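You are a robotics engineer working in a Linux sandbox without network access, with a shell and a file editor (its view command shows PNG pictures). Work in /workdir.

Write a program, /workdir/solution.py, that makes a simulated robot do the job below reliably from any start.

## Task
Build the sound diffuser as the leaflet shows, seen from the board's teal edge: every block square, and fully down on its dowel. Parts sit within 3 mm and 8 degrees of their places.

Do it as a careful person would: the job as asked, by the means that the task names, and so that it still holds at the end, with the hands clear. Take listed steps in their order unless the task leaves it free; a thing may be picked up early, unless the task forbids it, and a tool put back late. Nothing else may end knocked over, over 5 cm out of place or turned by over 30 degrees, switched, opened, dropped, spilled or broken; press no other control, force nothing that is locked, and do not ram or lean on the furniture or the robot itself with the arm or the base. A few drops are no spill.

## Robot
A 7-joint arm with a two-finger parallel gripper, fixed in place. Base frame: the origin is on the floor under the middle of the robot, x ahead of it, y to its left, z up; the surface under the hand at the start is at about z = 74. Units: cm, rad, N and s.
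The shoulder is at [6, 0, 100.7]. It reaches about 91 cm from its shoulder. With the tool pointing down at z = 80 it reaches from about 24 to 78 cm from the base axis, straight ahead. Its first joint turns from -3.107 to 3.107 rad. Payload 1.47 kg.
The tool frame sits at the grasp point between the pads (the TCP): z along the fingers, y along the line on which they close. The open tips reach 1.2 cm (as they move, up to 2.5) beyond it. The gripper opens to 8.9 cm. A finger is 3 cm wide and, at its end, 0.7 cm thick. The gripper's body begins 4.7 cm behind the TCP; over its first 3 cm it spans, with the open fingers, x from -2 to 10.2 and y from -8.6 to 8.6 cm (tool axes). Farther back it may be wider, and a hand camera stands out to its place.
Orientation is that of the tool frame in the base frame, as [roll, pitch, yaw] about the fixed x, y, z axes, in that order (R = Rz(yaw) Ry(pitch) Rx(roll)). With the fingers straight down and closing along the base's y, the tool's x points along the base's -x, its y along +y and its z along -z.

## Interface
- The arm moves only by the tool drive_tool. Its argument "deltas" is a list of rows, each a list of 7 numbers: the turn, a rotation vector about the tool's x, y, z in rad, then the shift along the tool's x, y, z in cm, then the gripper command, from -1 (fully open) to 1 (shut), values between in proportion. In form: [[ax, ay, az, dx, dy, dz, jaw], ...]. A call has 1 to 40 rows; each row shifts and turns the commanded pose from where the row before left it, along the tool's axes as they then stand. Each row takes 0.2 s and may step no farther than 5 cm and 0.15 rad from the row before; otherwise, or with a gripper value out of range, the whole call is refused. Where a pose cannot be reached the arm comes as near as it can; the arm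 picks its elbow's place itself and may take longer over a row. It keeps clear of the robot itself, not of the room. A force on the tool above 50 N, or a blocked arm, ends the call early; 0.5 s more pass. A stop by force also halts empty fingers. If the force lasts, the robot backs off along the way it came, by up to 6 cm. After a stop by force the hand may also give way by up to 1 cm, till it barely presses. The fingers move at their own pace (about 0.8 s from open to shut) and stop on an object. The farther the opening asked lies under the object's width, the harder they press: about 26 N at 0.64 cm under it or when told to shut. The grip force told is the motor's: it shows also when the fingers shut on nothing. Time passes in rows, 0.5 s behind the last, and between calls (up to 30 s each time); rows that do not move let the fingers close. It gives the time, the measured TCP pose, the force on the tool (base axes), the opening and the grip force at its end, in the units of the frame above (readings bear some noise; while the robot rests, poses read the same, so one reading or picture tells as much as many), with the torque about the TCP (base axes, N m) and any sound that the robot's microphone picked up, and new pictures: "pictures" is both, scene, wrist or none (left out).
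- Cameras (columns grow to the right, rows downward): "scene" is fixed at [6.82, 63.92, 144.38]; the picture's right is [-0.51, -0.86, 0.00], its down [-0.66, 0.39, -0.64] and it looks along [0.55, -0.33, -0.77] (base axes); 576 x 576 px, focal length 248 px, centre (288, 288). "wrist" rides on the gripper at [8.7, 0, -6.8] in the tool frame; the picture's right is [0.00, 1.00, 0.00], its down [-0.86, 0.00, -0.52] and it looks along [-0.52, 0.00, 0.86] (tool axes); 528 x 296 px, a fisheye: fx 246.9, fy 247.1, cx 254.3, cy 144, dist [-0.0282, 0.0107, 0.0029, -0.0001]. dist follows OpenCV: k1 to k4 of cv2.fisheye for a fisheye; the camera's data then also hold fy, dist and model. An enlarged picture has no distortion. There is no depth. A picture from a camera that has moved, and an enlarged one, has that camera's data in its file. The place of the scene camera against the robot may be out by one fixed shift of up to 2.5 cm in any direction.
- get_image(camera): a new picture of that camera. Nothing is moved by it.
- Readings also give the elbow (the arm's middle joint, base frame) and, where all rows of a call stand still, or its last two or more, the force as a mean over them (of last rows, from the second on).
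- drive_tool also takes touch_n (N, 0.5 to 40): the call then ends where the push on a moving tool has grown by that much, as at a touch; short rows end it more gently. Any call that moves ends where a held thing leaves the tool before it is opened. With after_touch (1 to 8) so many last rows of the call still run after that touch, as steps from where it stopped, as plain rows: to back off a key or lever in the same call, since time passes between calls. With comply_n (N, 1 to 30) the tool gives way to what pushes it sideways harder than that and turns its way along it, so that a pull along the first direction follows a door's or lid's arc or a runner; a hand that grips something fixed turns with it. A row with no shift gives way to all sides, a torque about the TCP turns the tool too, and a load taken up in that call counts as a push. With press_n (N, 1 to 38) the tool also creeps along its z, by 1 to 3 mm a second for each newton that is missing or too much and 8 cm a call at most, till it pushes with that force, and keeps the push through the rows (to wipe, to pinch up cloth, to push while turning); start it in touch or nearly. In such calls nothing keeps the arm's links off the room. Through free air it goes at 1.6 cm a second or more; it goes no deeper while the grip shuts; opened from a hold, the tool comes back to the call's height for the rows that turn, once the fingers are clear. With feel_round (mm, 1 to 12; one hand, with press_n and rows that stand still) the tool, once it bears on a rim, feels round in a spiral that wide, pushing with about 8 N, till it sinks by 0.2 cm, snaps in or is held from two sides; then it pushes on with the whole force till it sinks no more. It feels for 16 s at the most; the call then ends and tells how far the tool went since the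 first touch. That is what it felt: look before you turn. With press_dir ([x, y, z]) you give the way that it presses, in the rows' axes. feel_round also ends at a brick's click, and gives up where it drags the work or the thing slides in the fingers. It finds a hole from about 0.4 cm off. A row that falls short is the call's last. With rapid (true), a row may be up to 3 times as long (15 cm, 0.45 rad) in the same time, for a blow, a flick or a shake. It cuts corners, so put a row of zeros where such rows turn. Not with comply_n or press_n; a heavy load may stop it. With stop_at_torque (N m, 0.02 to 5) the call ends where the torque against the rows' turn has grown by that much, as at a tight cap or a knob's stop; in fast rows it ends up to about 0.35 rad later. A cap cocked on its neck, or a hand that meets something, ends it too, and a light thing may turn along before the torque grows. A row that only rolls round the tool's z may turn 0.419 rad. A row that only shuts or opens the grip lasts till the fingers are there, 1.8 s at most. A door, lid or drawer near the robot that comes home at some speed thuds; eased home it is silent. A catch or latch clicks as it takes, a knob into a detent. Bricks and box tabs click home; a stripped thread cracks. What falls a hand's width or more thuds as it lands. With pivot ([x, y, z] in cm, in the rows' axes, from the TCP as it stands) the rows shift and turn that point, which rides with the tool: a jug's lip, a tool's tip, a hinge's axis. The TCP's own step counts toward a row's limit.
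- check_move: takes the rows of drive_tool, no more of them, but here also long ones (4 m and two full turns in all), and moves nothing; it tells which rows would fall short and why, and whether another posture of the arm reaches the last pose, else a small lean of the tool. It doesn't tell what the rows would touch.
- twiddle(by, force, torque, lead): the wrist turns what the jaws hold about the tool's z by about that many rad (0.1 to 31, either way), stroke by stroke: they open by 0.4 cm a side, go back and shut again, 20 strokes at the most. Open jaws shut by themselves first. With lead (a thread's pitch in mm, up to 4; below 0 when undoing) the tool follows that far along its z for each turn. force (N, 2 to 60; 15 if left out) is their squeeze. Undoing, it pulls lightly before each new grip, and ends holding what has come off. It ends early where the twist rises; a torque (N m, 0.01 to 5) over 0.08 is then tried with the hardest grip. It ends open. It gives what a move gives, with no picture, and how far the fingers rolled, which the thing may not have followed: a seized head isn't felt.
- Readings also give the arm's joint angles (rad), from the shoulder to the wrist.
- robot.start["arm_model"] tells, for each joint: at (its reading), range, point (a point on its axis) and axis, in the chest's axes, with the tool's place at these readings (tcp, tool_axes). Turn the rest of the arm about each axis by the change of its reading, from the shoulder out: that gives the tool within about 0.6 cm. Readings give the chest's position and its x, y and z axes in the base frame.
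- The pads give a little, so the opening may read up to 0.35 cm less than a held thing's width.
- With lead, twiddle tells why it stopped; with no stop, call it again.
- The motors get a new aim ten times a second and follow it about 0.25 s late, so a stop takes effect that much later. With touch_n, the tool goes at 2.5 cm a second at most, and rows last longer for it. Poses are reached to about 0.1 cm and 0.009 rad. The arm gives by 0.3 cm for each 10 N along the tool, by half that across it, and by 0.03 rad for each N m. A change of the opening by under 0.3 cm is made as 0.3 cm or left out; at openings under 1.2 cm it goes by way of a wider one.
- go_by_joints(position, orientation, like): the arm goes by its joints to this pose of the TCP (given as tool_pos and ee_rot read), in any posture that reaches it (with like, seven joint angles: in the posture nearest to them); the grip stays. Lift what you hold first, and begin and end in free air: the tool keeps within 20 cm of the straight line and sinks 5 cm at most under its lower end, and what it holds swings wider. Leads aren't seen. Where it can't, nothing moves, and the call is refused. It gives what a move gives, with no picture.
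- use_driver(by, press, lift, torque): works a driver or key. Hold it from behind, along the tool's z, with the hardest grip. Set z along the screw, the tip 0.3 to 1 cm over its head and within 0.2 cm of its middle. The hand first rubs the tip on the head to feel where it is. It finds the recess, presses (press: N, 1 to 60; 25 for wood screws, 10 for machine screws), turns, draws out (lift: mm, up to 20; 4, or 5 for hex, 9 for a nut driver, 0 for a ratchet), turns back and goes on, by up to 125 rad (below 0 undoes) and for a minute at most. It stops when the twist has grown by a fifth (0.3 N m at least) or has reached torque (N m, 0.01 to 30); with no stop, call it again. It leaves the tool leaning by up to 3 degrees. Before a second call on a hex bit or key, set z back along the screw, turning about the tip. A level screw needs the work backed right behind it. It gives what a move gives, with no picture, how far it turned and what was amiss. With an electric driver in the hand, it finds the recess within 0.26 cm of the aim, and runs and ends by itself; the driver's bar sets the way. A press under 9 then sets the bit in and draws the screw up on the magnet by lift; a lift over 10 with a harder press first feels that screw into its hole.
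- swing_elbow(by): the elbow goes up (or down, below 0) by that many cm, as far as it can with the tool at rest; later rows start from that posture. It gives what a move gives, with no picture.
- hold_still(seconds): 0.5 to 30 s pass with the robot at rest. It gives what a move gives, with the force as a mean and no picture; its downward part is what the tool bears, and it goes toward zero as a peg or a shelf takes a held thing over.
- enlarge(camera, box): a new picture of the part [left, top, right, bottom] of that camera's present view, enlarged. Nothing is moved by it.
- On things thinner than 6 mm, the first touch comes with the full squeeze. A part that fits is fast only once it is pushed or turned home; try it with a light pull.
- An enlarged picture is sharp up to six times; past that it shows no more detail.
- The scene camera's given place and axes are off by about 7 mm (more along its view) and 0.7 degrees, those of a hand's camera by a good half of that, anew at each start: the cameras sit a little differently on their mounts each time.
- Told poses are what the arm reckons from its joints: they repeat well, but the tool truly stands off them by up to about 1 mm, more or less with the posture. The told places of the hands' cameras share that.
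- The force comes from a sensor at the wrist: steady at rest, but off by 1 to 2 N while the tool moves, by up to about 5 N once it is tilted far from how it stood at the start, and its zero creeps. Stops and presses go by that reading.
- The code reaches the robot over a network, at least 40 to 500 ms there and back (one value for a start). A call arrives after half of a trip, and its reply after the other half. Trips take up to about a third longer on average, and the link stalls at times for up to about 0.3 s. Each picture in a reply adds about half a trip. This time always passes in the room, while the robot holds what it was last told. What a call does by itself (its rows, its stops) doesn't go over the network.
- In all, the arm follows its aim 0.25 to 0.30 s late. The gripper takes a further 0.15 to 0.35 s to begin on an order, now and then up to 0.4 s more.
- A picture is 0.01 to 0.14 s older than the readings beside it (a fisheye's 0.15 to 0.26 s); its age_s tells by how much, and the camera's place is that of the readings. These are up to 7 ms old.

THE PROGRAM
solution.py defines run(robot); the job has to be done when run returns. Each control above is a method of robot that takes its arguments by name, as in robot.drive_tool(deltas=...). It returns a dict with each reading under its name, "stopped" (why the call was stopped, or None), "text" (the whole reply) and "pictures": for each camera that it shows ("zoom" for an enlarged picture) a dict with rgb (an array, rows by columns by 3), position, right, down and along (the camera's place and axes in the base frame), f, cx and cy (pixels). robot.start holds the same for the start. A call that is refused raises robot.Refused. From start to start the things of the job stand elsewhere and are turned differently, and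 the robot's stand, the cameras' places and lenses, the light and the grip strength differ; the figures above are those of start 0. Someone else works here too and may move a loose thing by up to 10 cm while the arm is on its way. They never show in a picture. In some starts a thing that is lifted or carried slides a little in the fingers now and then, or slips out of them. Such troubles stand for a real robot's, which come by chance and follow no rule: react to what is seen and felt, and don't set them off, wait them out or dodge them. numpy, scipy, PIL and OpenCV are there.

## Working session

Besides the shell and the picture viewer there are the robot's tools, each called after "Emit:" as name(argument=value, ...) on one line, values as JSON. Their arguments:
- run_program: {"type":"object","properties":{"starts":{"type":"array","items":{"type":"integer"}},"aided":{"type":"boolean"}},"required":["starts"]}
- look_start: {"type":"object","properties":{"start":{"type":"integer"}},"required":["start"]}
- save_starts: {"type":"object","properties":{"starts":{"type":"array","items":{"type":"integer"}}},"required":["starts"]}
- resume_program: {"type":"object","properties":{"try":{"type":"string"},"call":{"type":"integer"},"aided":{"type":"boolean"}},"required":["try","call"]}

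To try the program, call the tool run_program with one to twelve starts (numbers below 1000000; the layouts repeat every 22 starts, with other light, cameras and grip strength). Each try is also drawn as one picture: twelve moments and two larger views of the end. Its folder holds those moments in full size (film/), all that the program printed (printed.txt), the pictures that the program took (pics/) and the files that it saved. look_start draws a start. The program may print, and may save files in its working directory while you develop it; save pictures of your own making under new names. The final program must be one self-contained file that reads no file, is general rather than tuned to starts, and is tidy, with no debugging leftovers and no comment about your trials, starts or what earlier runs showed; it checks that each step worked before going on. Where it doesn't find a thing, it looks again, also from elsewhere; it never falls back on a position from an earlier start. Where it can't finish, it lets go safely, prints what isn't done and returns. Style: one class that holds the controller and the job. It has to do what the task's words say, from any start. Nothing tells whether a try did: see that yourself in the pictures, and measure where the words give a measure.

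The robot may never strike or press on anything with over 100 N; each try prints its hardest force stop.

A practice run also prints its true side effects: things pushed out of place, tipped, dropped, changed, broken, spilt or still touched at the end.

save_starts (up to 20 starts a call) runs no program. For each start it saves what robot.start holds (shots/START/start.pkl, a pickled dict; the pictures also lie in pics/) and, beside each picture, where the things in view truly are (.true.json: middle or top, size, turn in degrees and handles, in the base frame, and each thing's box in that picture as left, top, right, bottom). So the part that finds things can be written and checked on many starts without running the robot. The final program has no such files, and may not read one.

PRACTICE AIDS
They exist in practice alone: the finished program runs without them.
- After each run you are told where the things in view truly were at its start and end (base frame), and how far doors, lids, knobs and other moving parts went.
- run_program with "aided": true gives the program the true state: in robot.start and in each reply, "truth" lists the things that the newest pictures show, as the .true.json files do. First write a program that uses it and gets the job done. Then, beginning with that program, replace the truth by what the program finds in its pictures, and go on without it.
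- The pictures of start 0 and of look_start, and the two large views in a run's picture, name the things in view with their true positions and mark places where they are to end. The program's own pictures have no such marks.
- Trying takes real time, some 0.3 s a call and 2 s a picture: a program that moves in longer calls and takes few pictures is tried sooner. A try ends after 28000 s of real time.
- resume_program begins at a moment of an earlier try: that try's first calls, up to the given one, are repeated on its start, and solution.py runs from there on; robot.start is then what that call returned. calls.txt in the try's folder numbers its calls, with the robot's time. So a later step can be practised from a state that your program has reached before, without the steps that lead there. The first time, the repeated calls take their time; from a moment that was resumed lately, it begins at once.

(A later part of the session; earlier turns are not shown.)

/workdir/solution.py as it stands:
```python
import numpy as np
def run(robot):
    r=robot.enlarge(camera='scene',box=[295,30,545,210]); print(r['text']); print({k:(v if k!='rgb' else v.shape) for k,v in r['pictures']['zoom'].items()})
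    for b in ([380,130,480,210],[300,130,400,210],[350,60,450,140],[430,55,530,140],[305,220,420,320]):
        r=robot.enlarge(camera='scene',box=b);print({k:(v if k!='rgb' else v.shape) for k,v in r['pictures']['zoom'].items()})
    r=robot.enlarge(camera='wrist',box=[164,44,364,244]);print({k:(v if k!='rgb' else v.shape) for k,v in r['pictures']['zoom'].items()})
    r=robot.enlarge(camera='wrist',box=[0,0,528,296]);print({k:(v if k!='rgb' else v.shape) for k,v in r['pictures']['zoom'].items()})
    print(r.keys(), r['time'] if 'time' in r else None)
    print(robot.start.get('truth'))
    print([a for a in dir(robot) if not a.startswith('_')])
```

Emit:
run_program(starts=[1], aided=true)

```text
start 1: the program ran to its end; ended at 2 s after 8 calls; force stops 0; side effects: none; picture: runs/003_start1/film.png
truly, at the start (base frame, cm): medium diffuser block middle [12.2, 54.5, 77.8], turned 47.0 degrees; short diffuser block middle [43.7, 59.6, 75.3], turned -42.0 degrees; tall diffuser block middle [-8.6, 69.4, 79.1], turned 154.0 degrees; low diffuser block middle [56.3, 41.6, 76.5], turned 90.0 degrees; medium diffuser block middle [31.9, 73.3, 77.8], turned -23.0 degrees; low diffuser block middle [58.2, 18.2, 76.5], turned -130.0 degrees; tall diffuser block middle [60.8, 30.4, 79.1], turned 171.0 degrees; medium diffuser block middle [50.3, 35.6, 77.8], turned -110.0 degrees; short diffuser block middle [43.1, 27.2, 75.3], turned 71.0 degrees; medium diffuser block middle [14.6, 62.1, 77.8], turned 70.0 degrees; low diffuser block middle [20.8, 37.9, 76.5], turned -83.0 degrees; short diffuser block middle [26.7, 68.0, 75.3], turned -125.0 degrees; tall diffuser block middle [50.6, 16.0, 79.1], turned 25.0 degrees; tall diffuser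 block middle [8.7, 73.5, 79.1], turned -180.0 degrees; low diffuser block middle [1.7, 54.7, 76.5], turned -144.0 degrees; short diffuser block middle [8.6, 44.0, 75.3], turned 3.0 degrees
truly, at the end (base frame, cm): medium diffuser block middle [12.2, 54.5, 77.8], turned 47.0 degrees; short diffuser block middle [43.7, 59.6, 75.3], turned -42.0 degrees; tall diffuser block middle [-8.6, 69.4, 79.1], turned 154.0 degrees; low diffuser block middle [56.3, 41.6, 76.5], turned 90.0 degrees; medium diffuser block middle [31.9, 73.3, 77.8], turned -23.0 degrees; low diffuser block middle [58.2, 18.2, 76.5], turned -130.0 degrees; tall diffuser block middle [60.8, 30.4, 79.1], turned 171.0 degrees; medium diffuser block middle [50.3, 35.6, 77.8], turned -110.0 degrees; short diffuser block middle [43.1, 27.2, 75.3], turned 71.0 degrees; medium diffuser block middle [14.6, 62.1, 77.8], turned 70.0 degrees; low diffuser block middle [20.8, 37.9, 76.5], turned -83.0 degrees; short diffuser block middle [26.7, 68.0, 75.3], turned -125.0 degrees; tall diffuser block middle [50.6, 16.0, 79.1], turned 25.0 degrees; tall diffuser block middle [8.7, 73.5, 79.1], turned -180.0 degrees; low diffuser block middle [1.7, 54.7, 76.5], turned -144.0 degrees; short diffuser block middle [8.6, 44.0, 75.3], turned 3.0 degrees
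ay([ 0.5163,  0.0012, -0.8564]), 'f': 123.1, 'cx': 263.8, 'cy': 263.8, 'age_s': 0.249, 'rgb': (528, 528, 3)}
dict_keys(['stopped', 'text', '0.50 times; it has an f, cx and cy of its own', 'truth', 'pictures']) None
[{'name': 'medium diffuser block', 'centre': [12.2, 54.5, 77.8], 'size': [4.0, 4.0, 7.6], 'yaw': 47.0, 'tilt': 0, 'foot_top_z': [74.0, 81.6]}, {'name': 'short diffuser block', 'centre': [43.7, 59.6, 75.3], 'size': [4.0, 4.0, 2.5], 'yaw': -42.0, 'tilt': 0, 'foot_top_z': [74.0, 76.5]}, {'name': 'tall diffuser block', 'centre': [-8.6, 69.4, 79.1], 'size': [4.0, 4.0, 10.2], 'yaw': 154.0, 'tilt': 0, 'foot_top_z': [74.0, 84.2]}, {'name': 'low diffuser block', 'centre': [56.3, 41.6, 76.5], 'size': [4.0, 4.0, 5.1], 'yaw': 90.0, 'tilt': 0, 'foot_top_z': [74.0, 79.1]}, {'name': 'medium diffuser block', 'centre': [31.9, 73.3, 77.8], 'size': [4.0, 4.0, 7.6], 'yaw': -23.0, 'tilt': 0, 'foot_top_z': [74.0, 81.6]}, {'name': 'low diffuser block', 'centre': [58.2, 18.2, 76.5], 'size': [4.0, 4.0, 5.1], 'yaw': -130.0, 'tilt': 0, 'foot_top_z': [74.0, 79.1]}, {'name': 'tall diffuser block', 'centre': [60.8, 30.4, 79.1], 'size': [4.0, 4.0, 10.2], 'yaw': 171.0, 'tilt': 0, 'foot_top_z': [74.0, 84.2]}, {'name': 'medium diffuser block', 'centre': [50.3, 35.6, 77.8], 'size': [4.0, 4.0, 7.6], 'yaw': -110.0, 'tilt': 0, 'foot_top_z': [74.0, 81.6]}, {'name': 'short diffuser block', 'centre': [43.1, 27.2, 75.3], 'size': [4.0, 4.0, 2.5], 'yaw': 71.0, 'tilt': 0, 'foot_top_z': [74.0, 76.5]}, {'name': 'medium diffuser block', 'centre': [14.6, 62.1, 77.8], 'size': [4.0, 4.0, 7.6], 'yaw': 70.0, 'tilt': 0, 'foot_top_z': [74.0, 81.6]}, {'name': 'low diffuser block', 'centre': [20.8, 37.9, 76.5], 'size': [4.0, 4.0, 5.1], 'yaw': -83.0, 'tilt': 0, 'foot_top_z': [74.0, 79.1]}, {'name': 'short diffuser block',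 'centre': [26.7, 68.0, 75.3], 'size': [4.0, 4.0, 2.5], 'yaw': -125.0, 'tilt': 0, 'foot_top_z': [74.0, 76.5]}, {'name': 'tall diffuser block', 'centre': [50.6, 16.0, 79.1], 'size': [4.0, 4.0, 10.2], 'yaw': 25.0, 'tilt': 0, 'foot_top_z': [74.0, 84.2]}, {'name': 'tall diffuser block', 'centre': [8.7, 73.5, 79.1], 'size': [4.0, 4.0, 10.2], 'yaw': -180.0, 'tilt': 0, 'foot_top_z': [74.0, 84.2]}, {'name': 'low diffuser block', 'centre': [1.7, 54.7, 76.5], 'size': [4.0, 4.0, 5.1], 'yaw': -144.0, 'tilt': 0, 'foot_top_z': [74.0, 79.1]}, {'name': 'short diffuser block', 'centre': [8.6, 44.0, 75.3], 'size': [4.0, 4.0, 2.5], 'yaw': 3.0, 'tilt': 0, 'foot_top_z': [74.0, 76.5]}]
['Refused', 'start']
```

```bash
cd /workdir; ls -R runs/003_start1; cat runs/003_start1/calls.txt; cut -c1-600 runs/003_start1/printed.txt
```

```text
runs/003_start1:
calls.txt
film
film.png
pics
printed.txt
solution.py

runs/003_start1/film:
00_0s.png
01_0s.png
02_0s.png
03_0s.png
04_0s.png
05_0s.png
06_2s.png
07_2s.png
08_2s.png
09_2s.png
10_2s.png
11_2s.png

runs/003_start1/pics:
000_scene.json
000_scene.png
000_wrist.json
000_wrist.png
001_zoom.json
001_zoom.png
002_zoom.json
002_zoom.png
003_zoom.json
003_zoom.png
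004_zoom.json
004_zoom.png
005_zoom.json
005_zoom.png
006_zoom.json
006_zoom.png
007_zoom.json
007_zoom.png
008_zoom.json
008_zoom.png
1 0.1 s enlarge
2 0.3 s enlarge
3 0.6 s enlarge
4 0.9 s enlarge
5 1.2 s enlarge
6 1.4 s enlarge
7 1.7 s enlarge
8 2.0 s enlarge
2.30 times; it has an f, cx and cy of its own
{'position': array([  5.49,  50.44, 127.69]), 'right': array([ 0.6679, -0.7443,  0.    ]), 'down': array([-0.7294, -0.6545, -0.1991]), 'along': array([ 0.1482,  0.133 , -0.98  ]), 'f': 444.7, 'cx': -16.1, 'cy': 663.6, 'age_s': 0.075, 'rgb': (576, 576, 3)}
{'position': array([  5.49,  50.44, 127.69]), 'right': array([ 0.6679, -0.7443,  0.    ]), 'down': array([-0.7294, -0.6545, -0.1991]), 'along': array([ 0.1482,  0.133 , -0.98  ]), 'f': 1111.8, 'cx': -529.9, 'cy': 967.7, 'age_s': 0.049, 'rgb': (576, 576, 3)}
{'position': array([  5.49,  50.44, 127.69]), 'right': array([ 0.6679, -0.7443,  0.    ]), 'down': array([-0.7294, -0.6545, -0.1991]), 'along': array([ 0.1482,  0.133 , -0.98  ]), 'f': 1111.8, 'cx': -69.1, 'cy': 967.7, 'age_s': 0.073, 'rgb': (576, 576, 3)}
{'position': array([  5.49,  50.44, 127.69]), 'right': array([ 0.6679, -0.7443,  0.    ]), 'down': array([-0.7294, -0.6545, -0.1991]), 'along': array([ 0.1482,  0.133 , -0.98  ]), 'f': 1111.8, 'cx': -357.1, 'cy': 1370.9, 'age_s': 0.087, 'rgb': (576, 576, 3)}
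{'position': array([  5.49,  50.44, 127.69]), 'right': array([ 0.6679, -0.7443,  0.    ]), 'down': array([-0.7294, -0.6545, -0.1991]), 'along': array([ 0.1482,  0.133 , -0.98  ]), 'f': 1111.8, 'cx': -817.9, 'cy': 1385.3, 'age_s': 0.045, 'rgb': (576, 576, 3)}
{'position': array([  5.49,  50.44, 127.69]), 'right': array([ 0.6679, -0.7443,  0.    ]), 'down': array([-0.7294, -0.6545, -0.1991]), 'along': array([ 0.1482,  0.133 , -0.98  ]), 'f': 966.8, 'cx': -85.1, 'cy': 378.2, 'age_s': 0.096, 'rgb': (576, 576, 3)}
{'position': array([ 34.72,  31.19, 110.02]), 'right': array([-1.1e-03,  1.0e+00,  7.0e-04]), 'down': array([8.564e-01, 6.000e-04, 5.163e-01]), 'along': array([ 0.5163,  0.0012, -0.8564]), 'f': 565.4, 'cx': 235.1, 'cy': 263.8, 'age_s': 0.255, 'rgb': (528, 528, 3)}
{'position': array([ 34.72,  31.19, 110.02]), 'right': array([-1.2e-03,  1.0e+00,  7.0e-04]), 'down': array([8.564e-01, 6.000e-04, 5.163e-01]), 'along': array([ 0.5163,  0.0012, -0.8564]), 'f': 123.1, 'cx': 263.8, 'cy': 263.8, 'age_s': 0.249, 'rgb': (528, 528, 3)}
dict_keys(['stopped', 'text', '0.50 times; it has an f, cx and cy of its own', 'truth', 'pictures']) None
[{'name': 'medium diffuser block', 'centre': [12.2, 54.5, 77.8], 'size': [4.0, 4.0, 7.6], 'yaw': 47.0, 'tilt': 0, 'foot_top_z': [74.0, 81.6]}, {'name': 'short diffuser block', 'centre': [43.7, 59.6, 75.3], 'size': [4.0, 4.0, 2.5], 'yaw': -42.0, 'tilt': 0, 'foot_top_z': [74.0, 76.5]}, {'name': 'tall diffuser block', 'centre': [-8.6, 69.4, 79.1], 'size': [4.0, 4.0, 10.2], 'yaw': 154.0, 'tilt': 0, 'foot_top_z': [74.0, 84.2]}, {'name': 'low diffuser block', 'centre': [56.3, 41.6, 76.5], 'size': [4.0, 4.0, 5.1], 'yaw': 90.0, 'tilt': 0, 'foot_top_z': [74.0, 79.1]}, {'name': 'medium diffuser block', 
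['Refused', 'start']
```

```bash
cd /workdir; cat > mont.py <<'E'
import sys,cv2,numpy as np
# usage: mont.py out cols size files...
out,cols,size=sys.argv[1],int(sys.argv[2]),int(sys.argv[3])
ims=[]
for f in sys.argv[4:]:
    a=cv2.imread(f); s=size/max(a.shape[:2]); a=cv2.resize(a,None,fx=s,fy=s,interpolation=cv2.INTER_AREA if s<1 else cv2.INTER_CUBIC)
    cv2.putText(a,f.split('/')[-1][:-4],(3,14),0,0.45,(0,255,255),1)
    ims.append(a)
H=max(a.shape[0] for a in ims)
ims=[cv2.copyMakeBorder(a,0,H-a.shape[0],0,size-a.shape[1],cv2.BORDER_CONSTANT) for a in ims]
while len(ims)%cols: ims.append(np.zeros_like(ims[0]))
cv2.imwrite(out,np.vstack([np.hstack(ims[i:i+cols]) for i in range(0,len(ims),cols)]))
E
python3 mont.py tmp/a.png 3 576 runs/003_start1/pics/00[1-6]_zoom.png; python3 mont.py tmp/b.png 3 528 runs/003_start1/pics/00[78]_zoom.png runs/003_start1/pics/000_wrist.png
```

```text
(no output)
```

View /workdir/tmp/a.png

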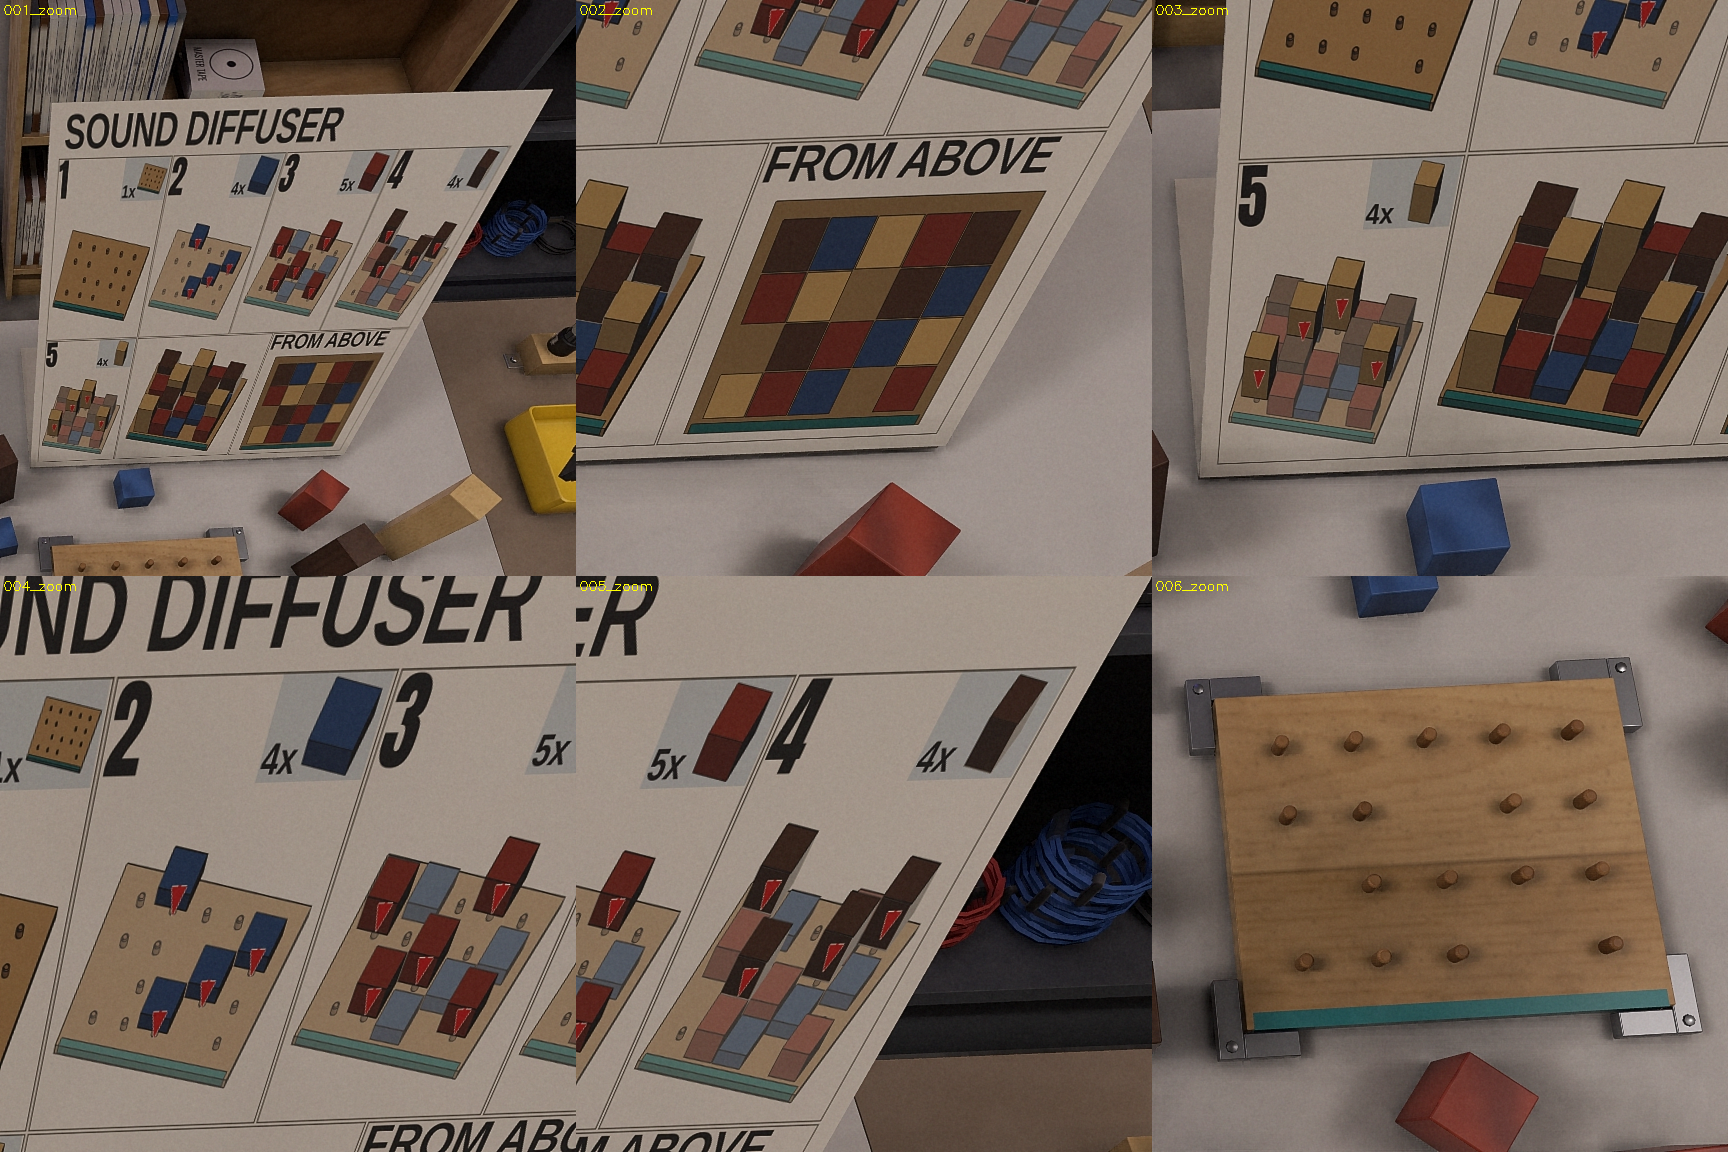

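View /workdir/tmp/b.png

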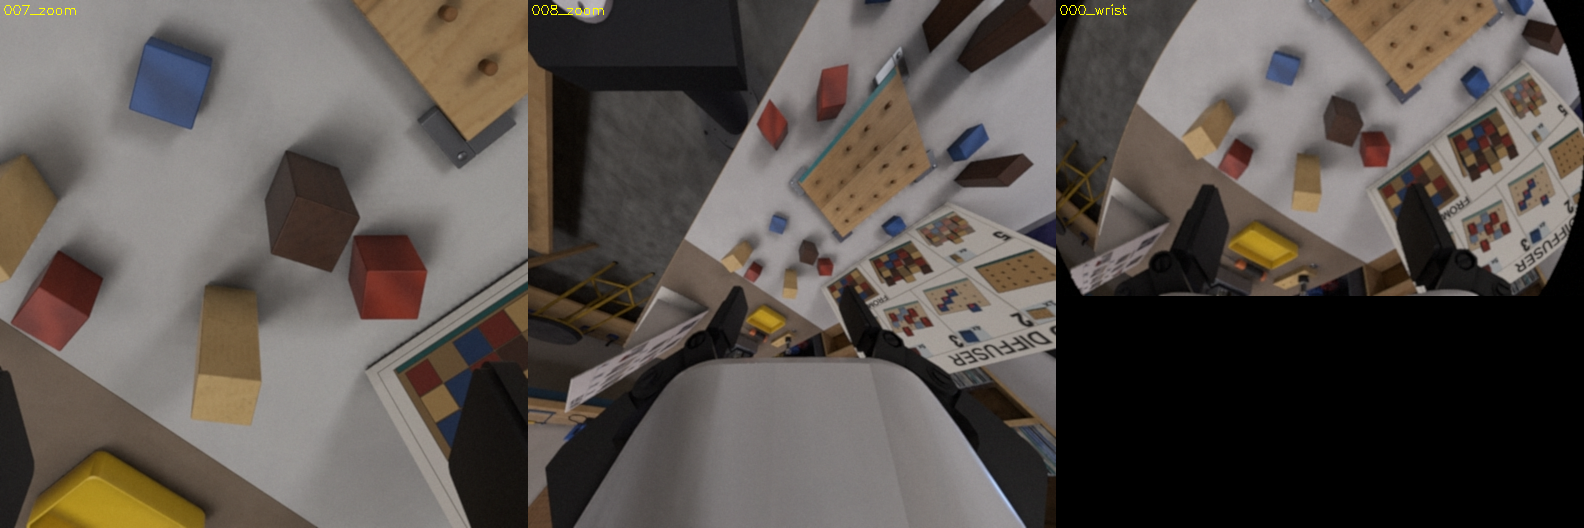

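```bash
cd /workdir; cat > m2.py <<'E'
import pickle,numpy as np,cv2,json
ims=[]
allb=[]
for s in range(22):
    d=pickle.load(open(f'shots/{s}/start.pkl','rb'))
    p=d['pictures']['scene']
    k=2.2
    xs=120-np.arange(320)/k; ys=120-np.arange(340)/k
    X,Y=np.meshgrid(xs,ys,indexing='ij')
    P=np.stack([X,Y,74+0*X],-1)-p['position']
    z=P@p['along']; u=p['f']*(P@p['right'])/z+p['cx']; v=p['f']*(P@p['down'])/z+p['cy']
    a=cv2.remap(p['rgb'],u.astype('f'),v.astype('f'),cv2.INTER_LINEAR)[...,::-1].copy()
    o=(int(120*k),int((120-6)*k))
    cv2.circle(a,o,4,(0,255,0),-1); cv2.circle(a,o,int(72*k),(0,255,0),1)
    tp=d['tool_pos']; cv2.circle(a,(int((120-tp[1])*k),int((120-tp[0])*k)),4,(255,0,255),-1)
    cv2.putText(a,str(s),(3,18),0,0.6,(0,255,255),2)
    ims.append(a)
    t=json.load(open(f'shots/{s}/pics/000_scene.true.json'))['things']
    c=np.array([x['centre'] for x in t]); r=np.hypot(c[:,0]-6,c[:,1]); D=np.linalg.norm(c[:,None,:2]-c[None,:,:2],axis=2)+np.eye(len(c))*99
    print(s,'r',r.min().round(1),r.max().round(1),'az',np.degrees(np.arctan2(c[:,1],c[:,0]-6)).min().round(),np.degrees(np.arctan2(c[:,1],c[:,0]-6)).max().round(),'mind',np.sort(D.min(1))[::2][:4].round(1), 'tilt',max(x['tilt'] for x in t), d['pictures']['wrist']['f'], d['joint angles'])
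ims+= [np.zeros_like(ims[0])]*2
cv2.imwrite('tmp/a.png',np.vstack([np.hstack(ims[i:i+6]) for i in range(0,24,6)]))
E
python3 m2.py
```

```text
0 r 42.4 80.7 az 1.0 79.0 mind [ 7.9  8.4  8.8 10.3] tilt 0 246.9 [1.236, -0.45, -0.016, 2.215, -0.007, 1.377, -1.92]
1 r 40.7 77.7 az 19.0 102.0 mind [7.4 7.9 8.  8.5] tilt 0 246.9 [0.656, 0.026, 0.038, 1.822, -0.002, 1.295, -2.447]
2 r 33.9 74.8 az 9.0 88.0 mind [7.2 8.4 8.6 8.6] tilt 0 246.9 [1.613, -0.422, 0.014, 2.211, 0.007, 1.353, -1.518]
3 r 34.7 72.7 az -55.0 46.0 mind [7.1 7.8 8.  8.1] tilt 0 246.9 [0.764, 0.035, 0.028, 1.785, -0.002, 1.321, -2.349]
4 r 35.0 75.5 az 4.0 93.0 mind [7.9 8.1 9.  9.4] tilt 0 246.9 [1.517, -0.326, 0.014, 2.208, 0.005, 1.26, -1.613]
5 r 40.3 80.1 az -1.0 82.0 mind [ 9.5  9.6 11.2 11.5] tilt 0 246.9 [0.941, -0.318, 0.005, 2.176, 0.002, 1.281, -2.197]
6 r 39.7 83.9 az -7.0 82.0 mind [8.2 8.9 9.  9. ] tilt 0 246.9 [0.92, -0.48, 0.0, 2.423, 0.0, 1.197, -2.222]
7 r 30.5 80.7 az -48.0 54.0 mind [8.  8.1 8.1 9.2] tilt 0 246.9 [1.326, -0.794, -0.944, 2.025, -0.618, 1.639, -2.634]
8 r 33.0 73.9 az -15.0 74.0 mind [8.4 9.1 9.3 9.7] tilt 0 246.9 [1.641, -0.73, -1.072, 2.089, -0.628, 1.477, -2.374]
9 r 37.9 79.0 az 9.0 94.0 mind [7.1 7.8 8.7 9.3] tilt 0 246.9 [0.782, 0.045, 0.024, 1.646, 0.0, 1.452, -2.334]
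10 r 25.9 80.9 az -36.0 64.0 mind [ 8.3  8.4  9.4 10.8] tilt 0 246.9 [1.648, -0.717, -1.105, 2.147, -0.639, 1.407, -2.354]
11 r 35.9 81.2 az -6.0 93.0 mind [7.6 8.3 9.7 9.8] tilt 0 246.9 [1.058, 0.045, 0.012, 1.691, 0.002, 1.407, -2.072]
12 r 38.1 78.0 az -5.0 89.0 mind [7.3 8.6 8.8 9.2] tilt 0 246.9 [1.503, -0.656, -1.031, 1.974, -0.552, 1.546, -2.55]
13 r 34.3 79.3 az -8.0 76.0 mind [ 8.7  9.3 10.  10.3] tilt 0 246.9 [-0.785, -0.278, 0.374, 2.066, 0.103, 1.333, 2.693]
14 r 43.2 84.3 az 3.0 84.0 mind [8.1 8.6 8.7 8.8] tilt 0 246.9 [0.812, 0.0, 0.04, 1.871, 0.0, 1.271, -2.29]
15 r 35.4 80.1 az 10.0 94.0 mind [7.2 7.8 8.8 9.2] tilt 0 246.9 [0.794, -0.201, -0.005, 2.152, -0.002, 1.19, -2.353]
16 r 37.9 83.0 az -47.0 34.0 mind [8.1 8.2 9.5 9.8] tilt 0 246.9 [1.269, -0.977, -0.709, 2.194, -0.583, 1.758, -2.44]
17 r 41.7 78.4 az -0.0 93.0 mind [7.7 7.8 8.8 8.9] tilt 0 246.9 [0.826, -0.15, 0.014, 1.99, 0.002, 1.302, -2.302]
18 r 41.5 80.7 az -0.0 86.0 mind [7.6 8.3 8.4 8.4] tilt 0 246.9 [1.662, -0.705, -1.103, 2.147, -0.628, 1.401, -2.342]
19 r 40.6 83.5 az 7.0 86.0 mind [8.8 9.1 9.3 9.5] tilt 0 246.9 [0.873, -0.552, 0.009, 2.356, 0.005, 1.337, -2.264]
20 r 36.5 83.5 az 9.0 88.0 mind [7.4 8.9 9.6 9.6] tilt 0 246.9 [0.972, -0.684, -0.651, 2.157, -0.393, 1.562, -2.698]
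21 r 34.0 78.1 az 1.0 90.0 mind [ 7.4  7.8  8.2 10. ] tilt 0 246.9 [1.644, -0.033, 0.012, 1.904, 0.0, 1.272, -1.485]
```

View /workdir/tmp/a.png

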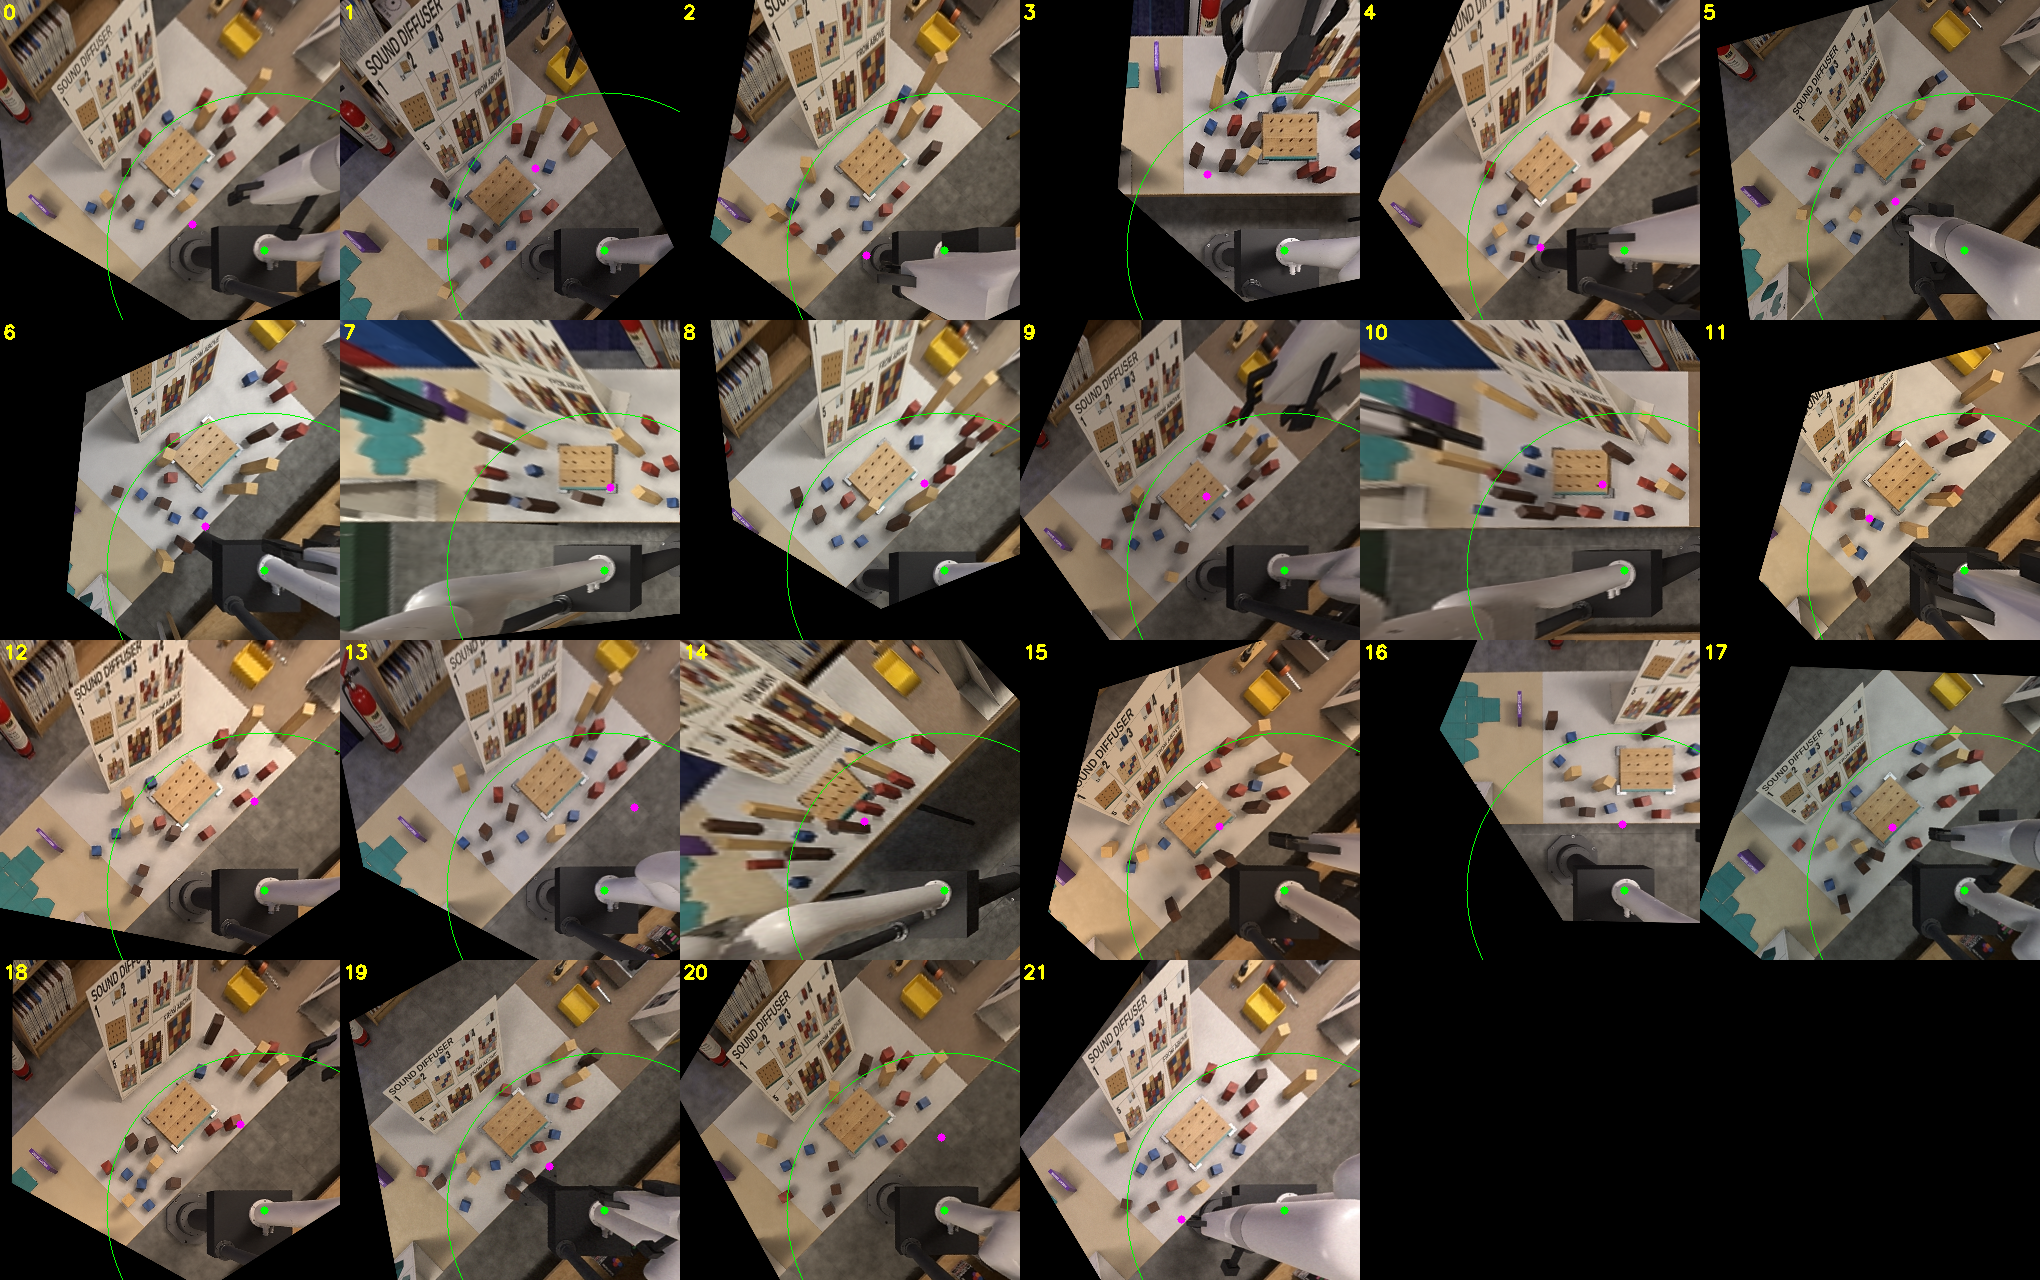

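```bash
cd /workdir; cat > lib0.py <<'E'
import numpy as np, pickle, cv2
from scipy.spatial.transform import Rotation as Rot
def down(yaw,tilt=0.0):
    x=np.array([np.cos(yaw),np.sin(yaw),0]); z=np.array([0,0,-1.0]); y=np.cross(z,x)
    return np.column_stack([x,y,z])@Rot.from_rotvec([0,tilt,0]).as_matrix()
class B:
    def __init__(s,robot):
        s.r=robot; s.jaw=-1; s.take(robot.start); s.log=[]
    def take(s,r):
        if 'tool_pos' in r:
            s.p=np.array(r['tool_pos'],float); s.R=Rot.from_euler('xyz',r['ee_rot']).as_matrix(); s.q=np.array(r['joint angles']); s.last=r
        return r
    def rows(s,p,R,step=4.0,rot=0.13):
        rv=Rot.from_matrix(s.R.T@R).as_rotvec(); n=int(max(1,np.ceil(np.linalg.norm(p-s.p)/step),np.ceil(np.linalg.norm(rv)/rot)))
        out=[];Rc=s.R
        for i in range(n):
            out.append([*(rv/n),*(Rc.T@(p-s.p)/n),s.jaw]); Rc=Rc@Rot.from_rotvec(rv/n).as_matrix()
        return [[float(v) for v in r] for r in out]
    def go(s,p,R=None,step=4.0,v=True,**k):
        p=np.array(p,float); R=s.R if R is None else R
        rows=s.rows(p,R,step)
        for i in range(0,len(rows),40): r=s.take(s.r.drive_tool(deltas=rows[i:i+40],**k))
        if v: print('go t',r['time'],'err',(s.p-p).round(2),np.degrees(Rot.from_matrix(s.R@R.T).as_rotvec()).round(2),'q',s.q,'F',r['contact_force'],'w',r['width'],r['stopped'])
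        return r
    def grip(s,jaw):
        s.jaw=jaw; r=s.take(s.r.drive_tool(deltas=[[0,0,0,0,0,0,jaw]])); print('grip',jaw,r['width'],r['gripper_force'],r['time'],r['contact_force']); return r
    def shot(s,box,cam='wrist',tag=''):
        z=s.r.enlarge(camera=cam,box=box)['pictures']['zoom']; z=dict(z); z.update(tp=s.p,tR=s.R,q=s.q,w=s.last['width'],tag=tag,cam=cam); s.log.append(z); return z
    def save(s): pickle.dump(s.log,open('log.pkl','wb'))
E
cat > p1.py <<'E'
def run(robot):
    b=B(robot)
    c=np.array([27,47.])
    az=np.arctan2(c[1],c[0]-6)
    b.go([*c,104]); 
    y0=np.radians(48)
    def view(yaw,z,back):
        x=np.array([np.cos(yaw),np.sin(yaw)])
        b.go([*(c+x*back),z],down(yaw)); b.go([*(c+x*back),z],down(yaw))
    for yaw in (y0+np.pi-0.2,y0+np.pi/2,y0,y0-np.pi/2):
        view(yaw,104,0); b.shot([114,4,394,284])
        view(yaw,92,0); b.shot([114,4,394,284]); b.shot([179,40,329,190])
        b.shot([260,100,460,300],'scene')
    print(b.last['text'])
    for j in (-0.5,-0.2,0,0.1,0.5,1):
        b.grip(j); b.shot([164,116,344,296])
    b.save()
E
cat lib0.py p1.py > solution.py
```

```text
(no output)
```

Emit:
run_program(starts=[1])

```text
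start 1: the program ran to its end; ended at 42 s after 45 calls; force stops 0; side effects: none; picture: runs/004_start1/film.png
truly, at the start (base frame, cm): medium diffuser block middle [12.2, 54.5, 77.8], turned 47.0 degrees; short diffuser block middle [43.7, 59.6, 75.3], turned -42.0 degrees; tall diffuser block middle [-8.6, 69.4, 79.1], turned 154.0 degrees; low diffuser block middle [56.3, 41.6, 76.5], turned 90.0 degrees; medium diffuser block middle [31.9, 73.3, 77.8], turned -23.0 degrees; low diffuser block middle [58.2, 18.2, 76.5], turned -130.0 degrees; tall diffuser block middle [60.8, 30.4, 79.1], turned 171.0 degrees; medium diffuser block middle [50.3, 35.6, 77.8], turned -110.0 degrees; short diffuser block middle [43.1, 27.2, 75.3], turned 71.0 degrees; medium diffuser block middle [14.6, 62.1, 77.8], turned 70.0 degrees; low diffuser block middle [20.8, 37.9, 76.5], turned -83.0 degrees; short diffuser block middle [26.7, 68.0, 75.3], turned -125.0 degrees; tall diffuser block middle [50.6, 16.0, 79.1], turned 25.0 degrees; tall diffuser block middle [8.7, 73.5, 79.1], turned -180.0 degrees; low diffuser block middle [1.7, 54.7, 76.5], turned -144.0 degrees; short diffuser block middle [8.6, 44.0, 75.3], turned 3.0 degrees
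truly, at the end (base frame, cm): medium diffuser block middle [12.2, 54.5, 77.8], turned 47.0 degrees; short diffuser block middle [43.7, 59.6, 75.3], turned -42.0 degrees; tall diffuser block middle [-8.6, 69.4, 79.1], turned 154.0 degrees; low diffuser block middle [56.3, 41.6, 76.5], turned 90.0 degrees; medium diffuser block middle [31.9, 73.3, 77.8], turned -23.0 degrees; low diffuser block middle [58.2, 18.2, 76.5], turned -130.0 degrees; medium diffuser block middle [50.3, 35.6, 77.8], turned -110.0 degrees; short diffuser block middle [43.1, 27.2, 75.3], turned 71.0 degrees; medium diffuser block middle [14.6, 62.1, 77.8], turned 70.0 degrees; low diffuser block middle [20.8, 37.9, 76.5], turned -83.0 degrees; short diffuser block middle [26.7, 68.0, 75.3], turned -125.0 degrees; tall diffuser block middle [50.6, 16.0, 79.1], turned 25.0 degrees; tall diffuser block middle [8.7, 73.5, 79.1], turned -180.0 degrees; low diffuser block middle [1.7, 54.7, 76.5], turned -144.0 degrees; short diffuser block middle [8.6, 44.0, 75.3], turned 3.0 degrees; low diffuser block middle [24.7, 27.6, 76.5], turned -132.0 degrees
02  0.333  1.941 -0.072  1.005 -2.58 ] F [0.2, -0.1, 0.4] w 8.88 None
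go t 7.2 err [-0.06  0.02 -0.04] [ 0.03 -0.19  0.05] q [ 0.841  0.202  0.332  1.944 -0.082  1.005 -2.571] F [0.6, 0.2, 0.2] w 8.88 None
go t 11.1 err [ 0.07  0.01 -0.05] [-0.07  0.06  0.08] q [ 0.899  0.127  0.269  1.684 -0.035  1.335 -1.236] F [0.5, -0.1, -0.2] w 8.88 None
go t 12.1 err [ 0.02  0.06 -0.07] [-0.07  0.06  0.08] q [ 0.899  0.129  0.271  1.682 -0.035  1.337 -1.236] F [0.3, 0.0, 0.1] w 8.88 None
go t 13.7 err [-0.07 -0.03  0.03] [-0.07  0.06  0.08] q [ 0.972  0.197  0.19   1.941 -0.042  1.011 -1.229] F [0.4, 0.1, 0.4] w 8.88 None
go t 14.7 err [ 0.02 -0.01 -0.01] [-0.07  0.06 -0.43] q [ 0.97   0.199  0.19   1.939 -0.044  1.011 -1.22 ] F [0.7, -0.1, 0.2] w 8.88 None
go t 18.9 err [ 0.03  0.   -0.09] [ 0.03 -0.31  0.07] q [ 1.033  0.122  0.129  1.689 -0.021  1.33   0.326] F [0.5, 0.5, 0.3] w 8.88 None
go t 19.9 err [-0.01 -0.07  0.05] [0.01 0.35 0.19] q [ 1.028  0.122  0.127  1.684 -0.009  1.339  0.316] F [0.4, -0.1, -0.1] w 8.88 None
go t 21.8 err [0.06 0.12 0.03] [ 0.31 -0.08  0.19] q [ 1.019  0.195  0.141  1.941 -0.033  1.002  0.333] F [0.0, 0.2, -0.2] w 8.88 None
go t 22.7 err [ 0.02 -0.05  0.02] [-0.08 -0.43 -0.39] q [ 1.023  0.194  0.14   1.944 -0.042  1.005  0.349] F [0.3, 0.0, 0.2] w 8.88 None
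go t 26.8 err [-0.01  0.04 -0.05] [0.01 0.15 0.29] q [ 1.084  0.124  0.072  1.682 -0.007  1.337  1.883] F [0.2, 0.3, 0.0] w 8.88 None
go t 27.8 err [-0.01 -0.01 -0.01] [-0.08  0.22 -0.28] q [ 1.084  0.124  0.07   1.682 -0.007  1.339  1.894] F [0.3, 0.1, -0.1] w 8.88 None
go t 29.4 err [ 0.03 -0.03  0.02] [-0.1  -0.06  0.17] q [ 1.072  0.195  0.084  1.939 -0.021  1.009  1.894] F [1.0, -0.5, 0.4] w 8.88 None
go t 30.3 err [ 0.03 -0.06  0.03] [-0.1  -0.06  0.17] q [ 1.072  0.194  0.082  1.941 -0.021  1.009  1.894] F [0.7, 0.0, 0.2] w 8.88 None
time: 30.3
tool_pos: [27.03, 46.94, 92.03]
ee_rot: [3.141, -0.002, -0.73]
contact_force: [0.7, 0.0, 0.2]
torque: [0.0, 0.09, -0.01]
width: 8.88
gripper_force: 0.1
joint angles: [1.072, 0.194, 0.082, 1.941, -0.021, 1.009, 1.894]
elbow: [10.8, 9.71, 128.41]
joints allow a turn about the tool's z of: [1.222, -5.061]
chest position: [0.01, -0.0, 100.72]
chest axes: [[1.0, 0.0, 0.0], [0.0, 1.0, 0.0], [0.0, 0.0, 1.0]]
grip -0.5 6.67 0.1 32.7 [0.6, 0.0, 0.2]
grip -0.2 5.29 0.2 34.5 [0.6, -0.1, 0.3]
grip 0 4.4 0.0 36.1 [0.5, -0.2, 0.2]
grip 0.1 4.0 0.1 37.9 [0.5, -0.1, 0.2]
grip 0.5 2.19 0.1 39.5 [0.5, -0.1, 0.2]
grip 1 0.0 22.4 41.3 [0.6, -0.1, 0.2]
```

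```bash
cd /workdir; R=runs/004_start1; ls $R; head -5 $R/printed.txt; python3 mont.py tmp/a.png 4 480 $R/pics/00[1-8]_zoom.png $R/pics/01[26]_zoom.png $R/pics/018_zoom.png $R/pics/020_zoom.png
```

```text
calls.txt
film
film.png
log.pkl
pics
printed.txt
solution.py
go t 1.9 err [ 0.02  0.01 -0.09] [-0.24 -0.   -0.01] q [ 0.892  0.129  0.279  1.684 -0.038  1.337 -1.963] F [-0.4, -0.1, -0.2] w 8.88 None
go t 3.6 err [ 0.   -0.03  0.08] [-0.02 -0.01  0.28] q [ 0.848  0.127  0.325  1.682 -0.042  1.339 -2.602] F [0.3, -0.3, 0.1] w 8.88 None
go t 4.5 err [-0.01 -0.02 -0.06] [-0.03 -0.02 -0.35] q [ 0.85   0.127  0.325  1.686 -0.042  1.335 -2.592] F [0.2, -0.1, 0.1] w 8.88 None
go t 6.2 err [0.05 0.08 0.11] [0.42 0.17 0.05] q [ 0.838  0.202  0.333  1.941 -0.072  1.005 -2.58 ] F [0.2, -0.1, 0.4] w 8.88 None
go t 7.2 err [-0.06  0.02 -0.04] [ 0.03 -0.19  0.05] q [ 0.841  0.202  0.332  1.944 -0.082  1.005 -2.571] F [0.6, 0.2, 0.2] w 8.88 None[ WARN:0@0.026] global loadsave.cpp:275 findDecoder imread_('runs/004_start1/pics/01[26]_zoom.png'): can't open/read file: check file path/integrity
Traceback (most recent call last):
  File "/workdir/mont.py", line 6, in <module>
    a=cv2.imread(f); s=size/max(a.shape[:2]); a=cv2.resize(a,None,fx=s,fy=s,interpolation=cv2.INTER_AREA if s<1 else cv2.INTER_CUBIC)
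                                ^^^^^^^
AttributeError: 'NoneType' object has no attribute 'shape'
```

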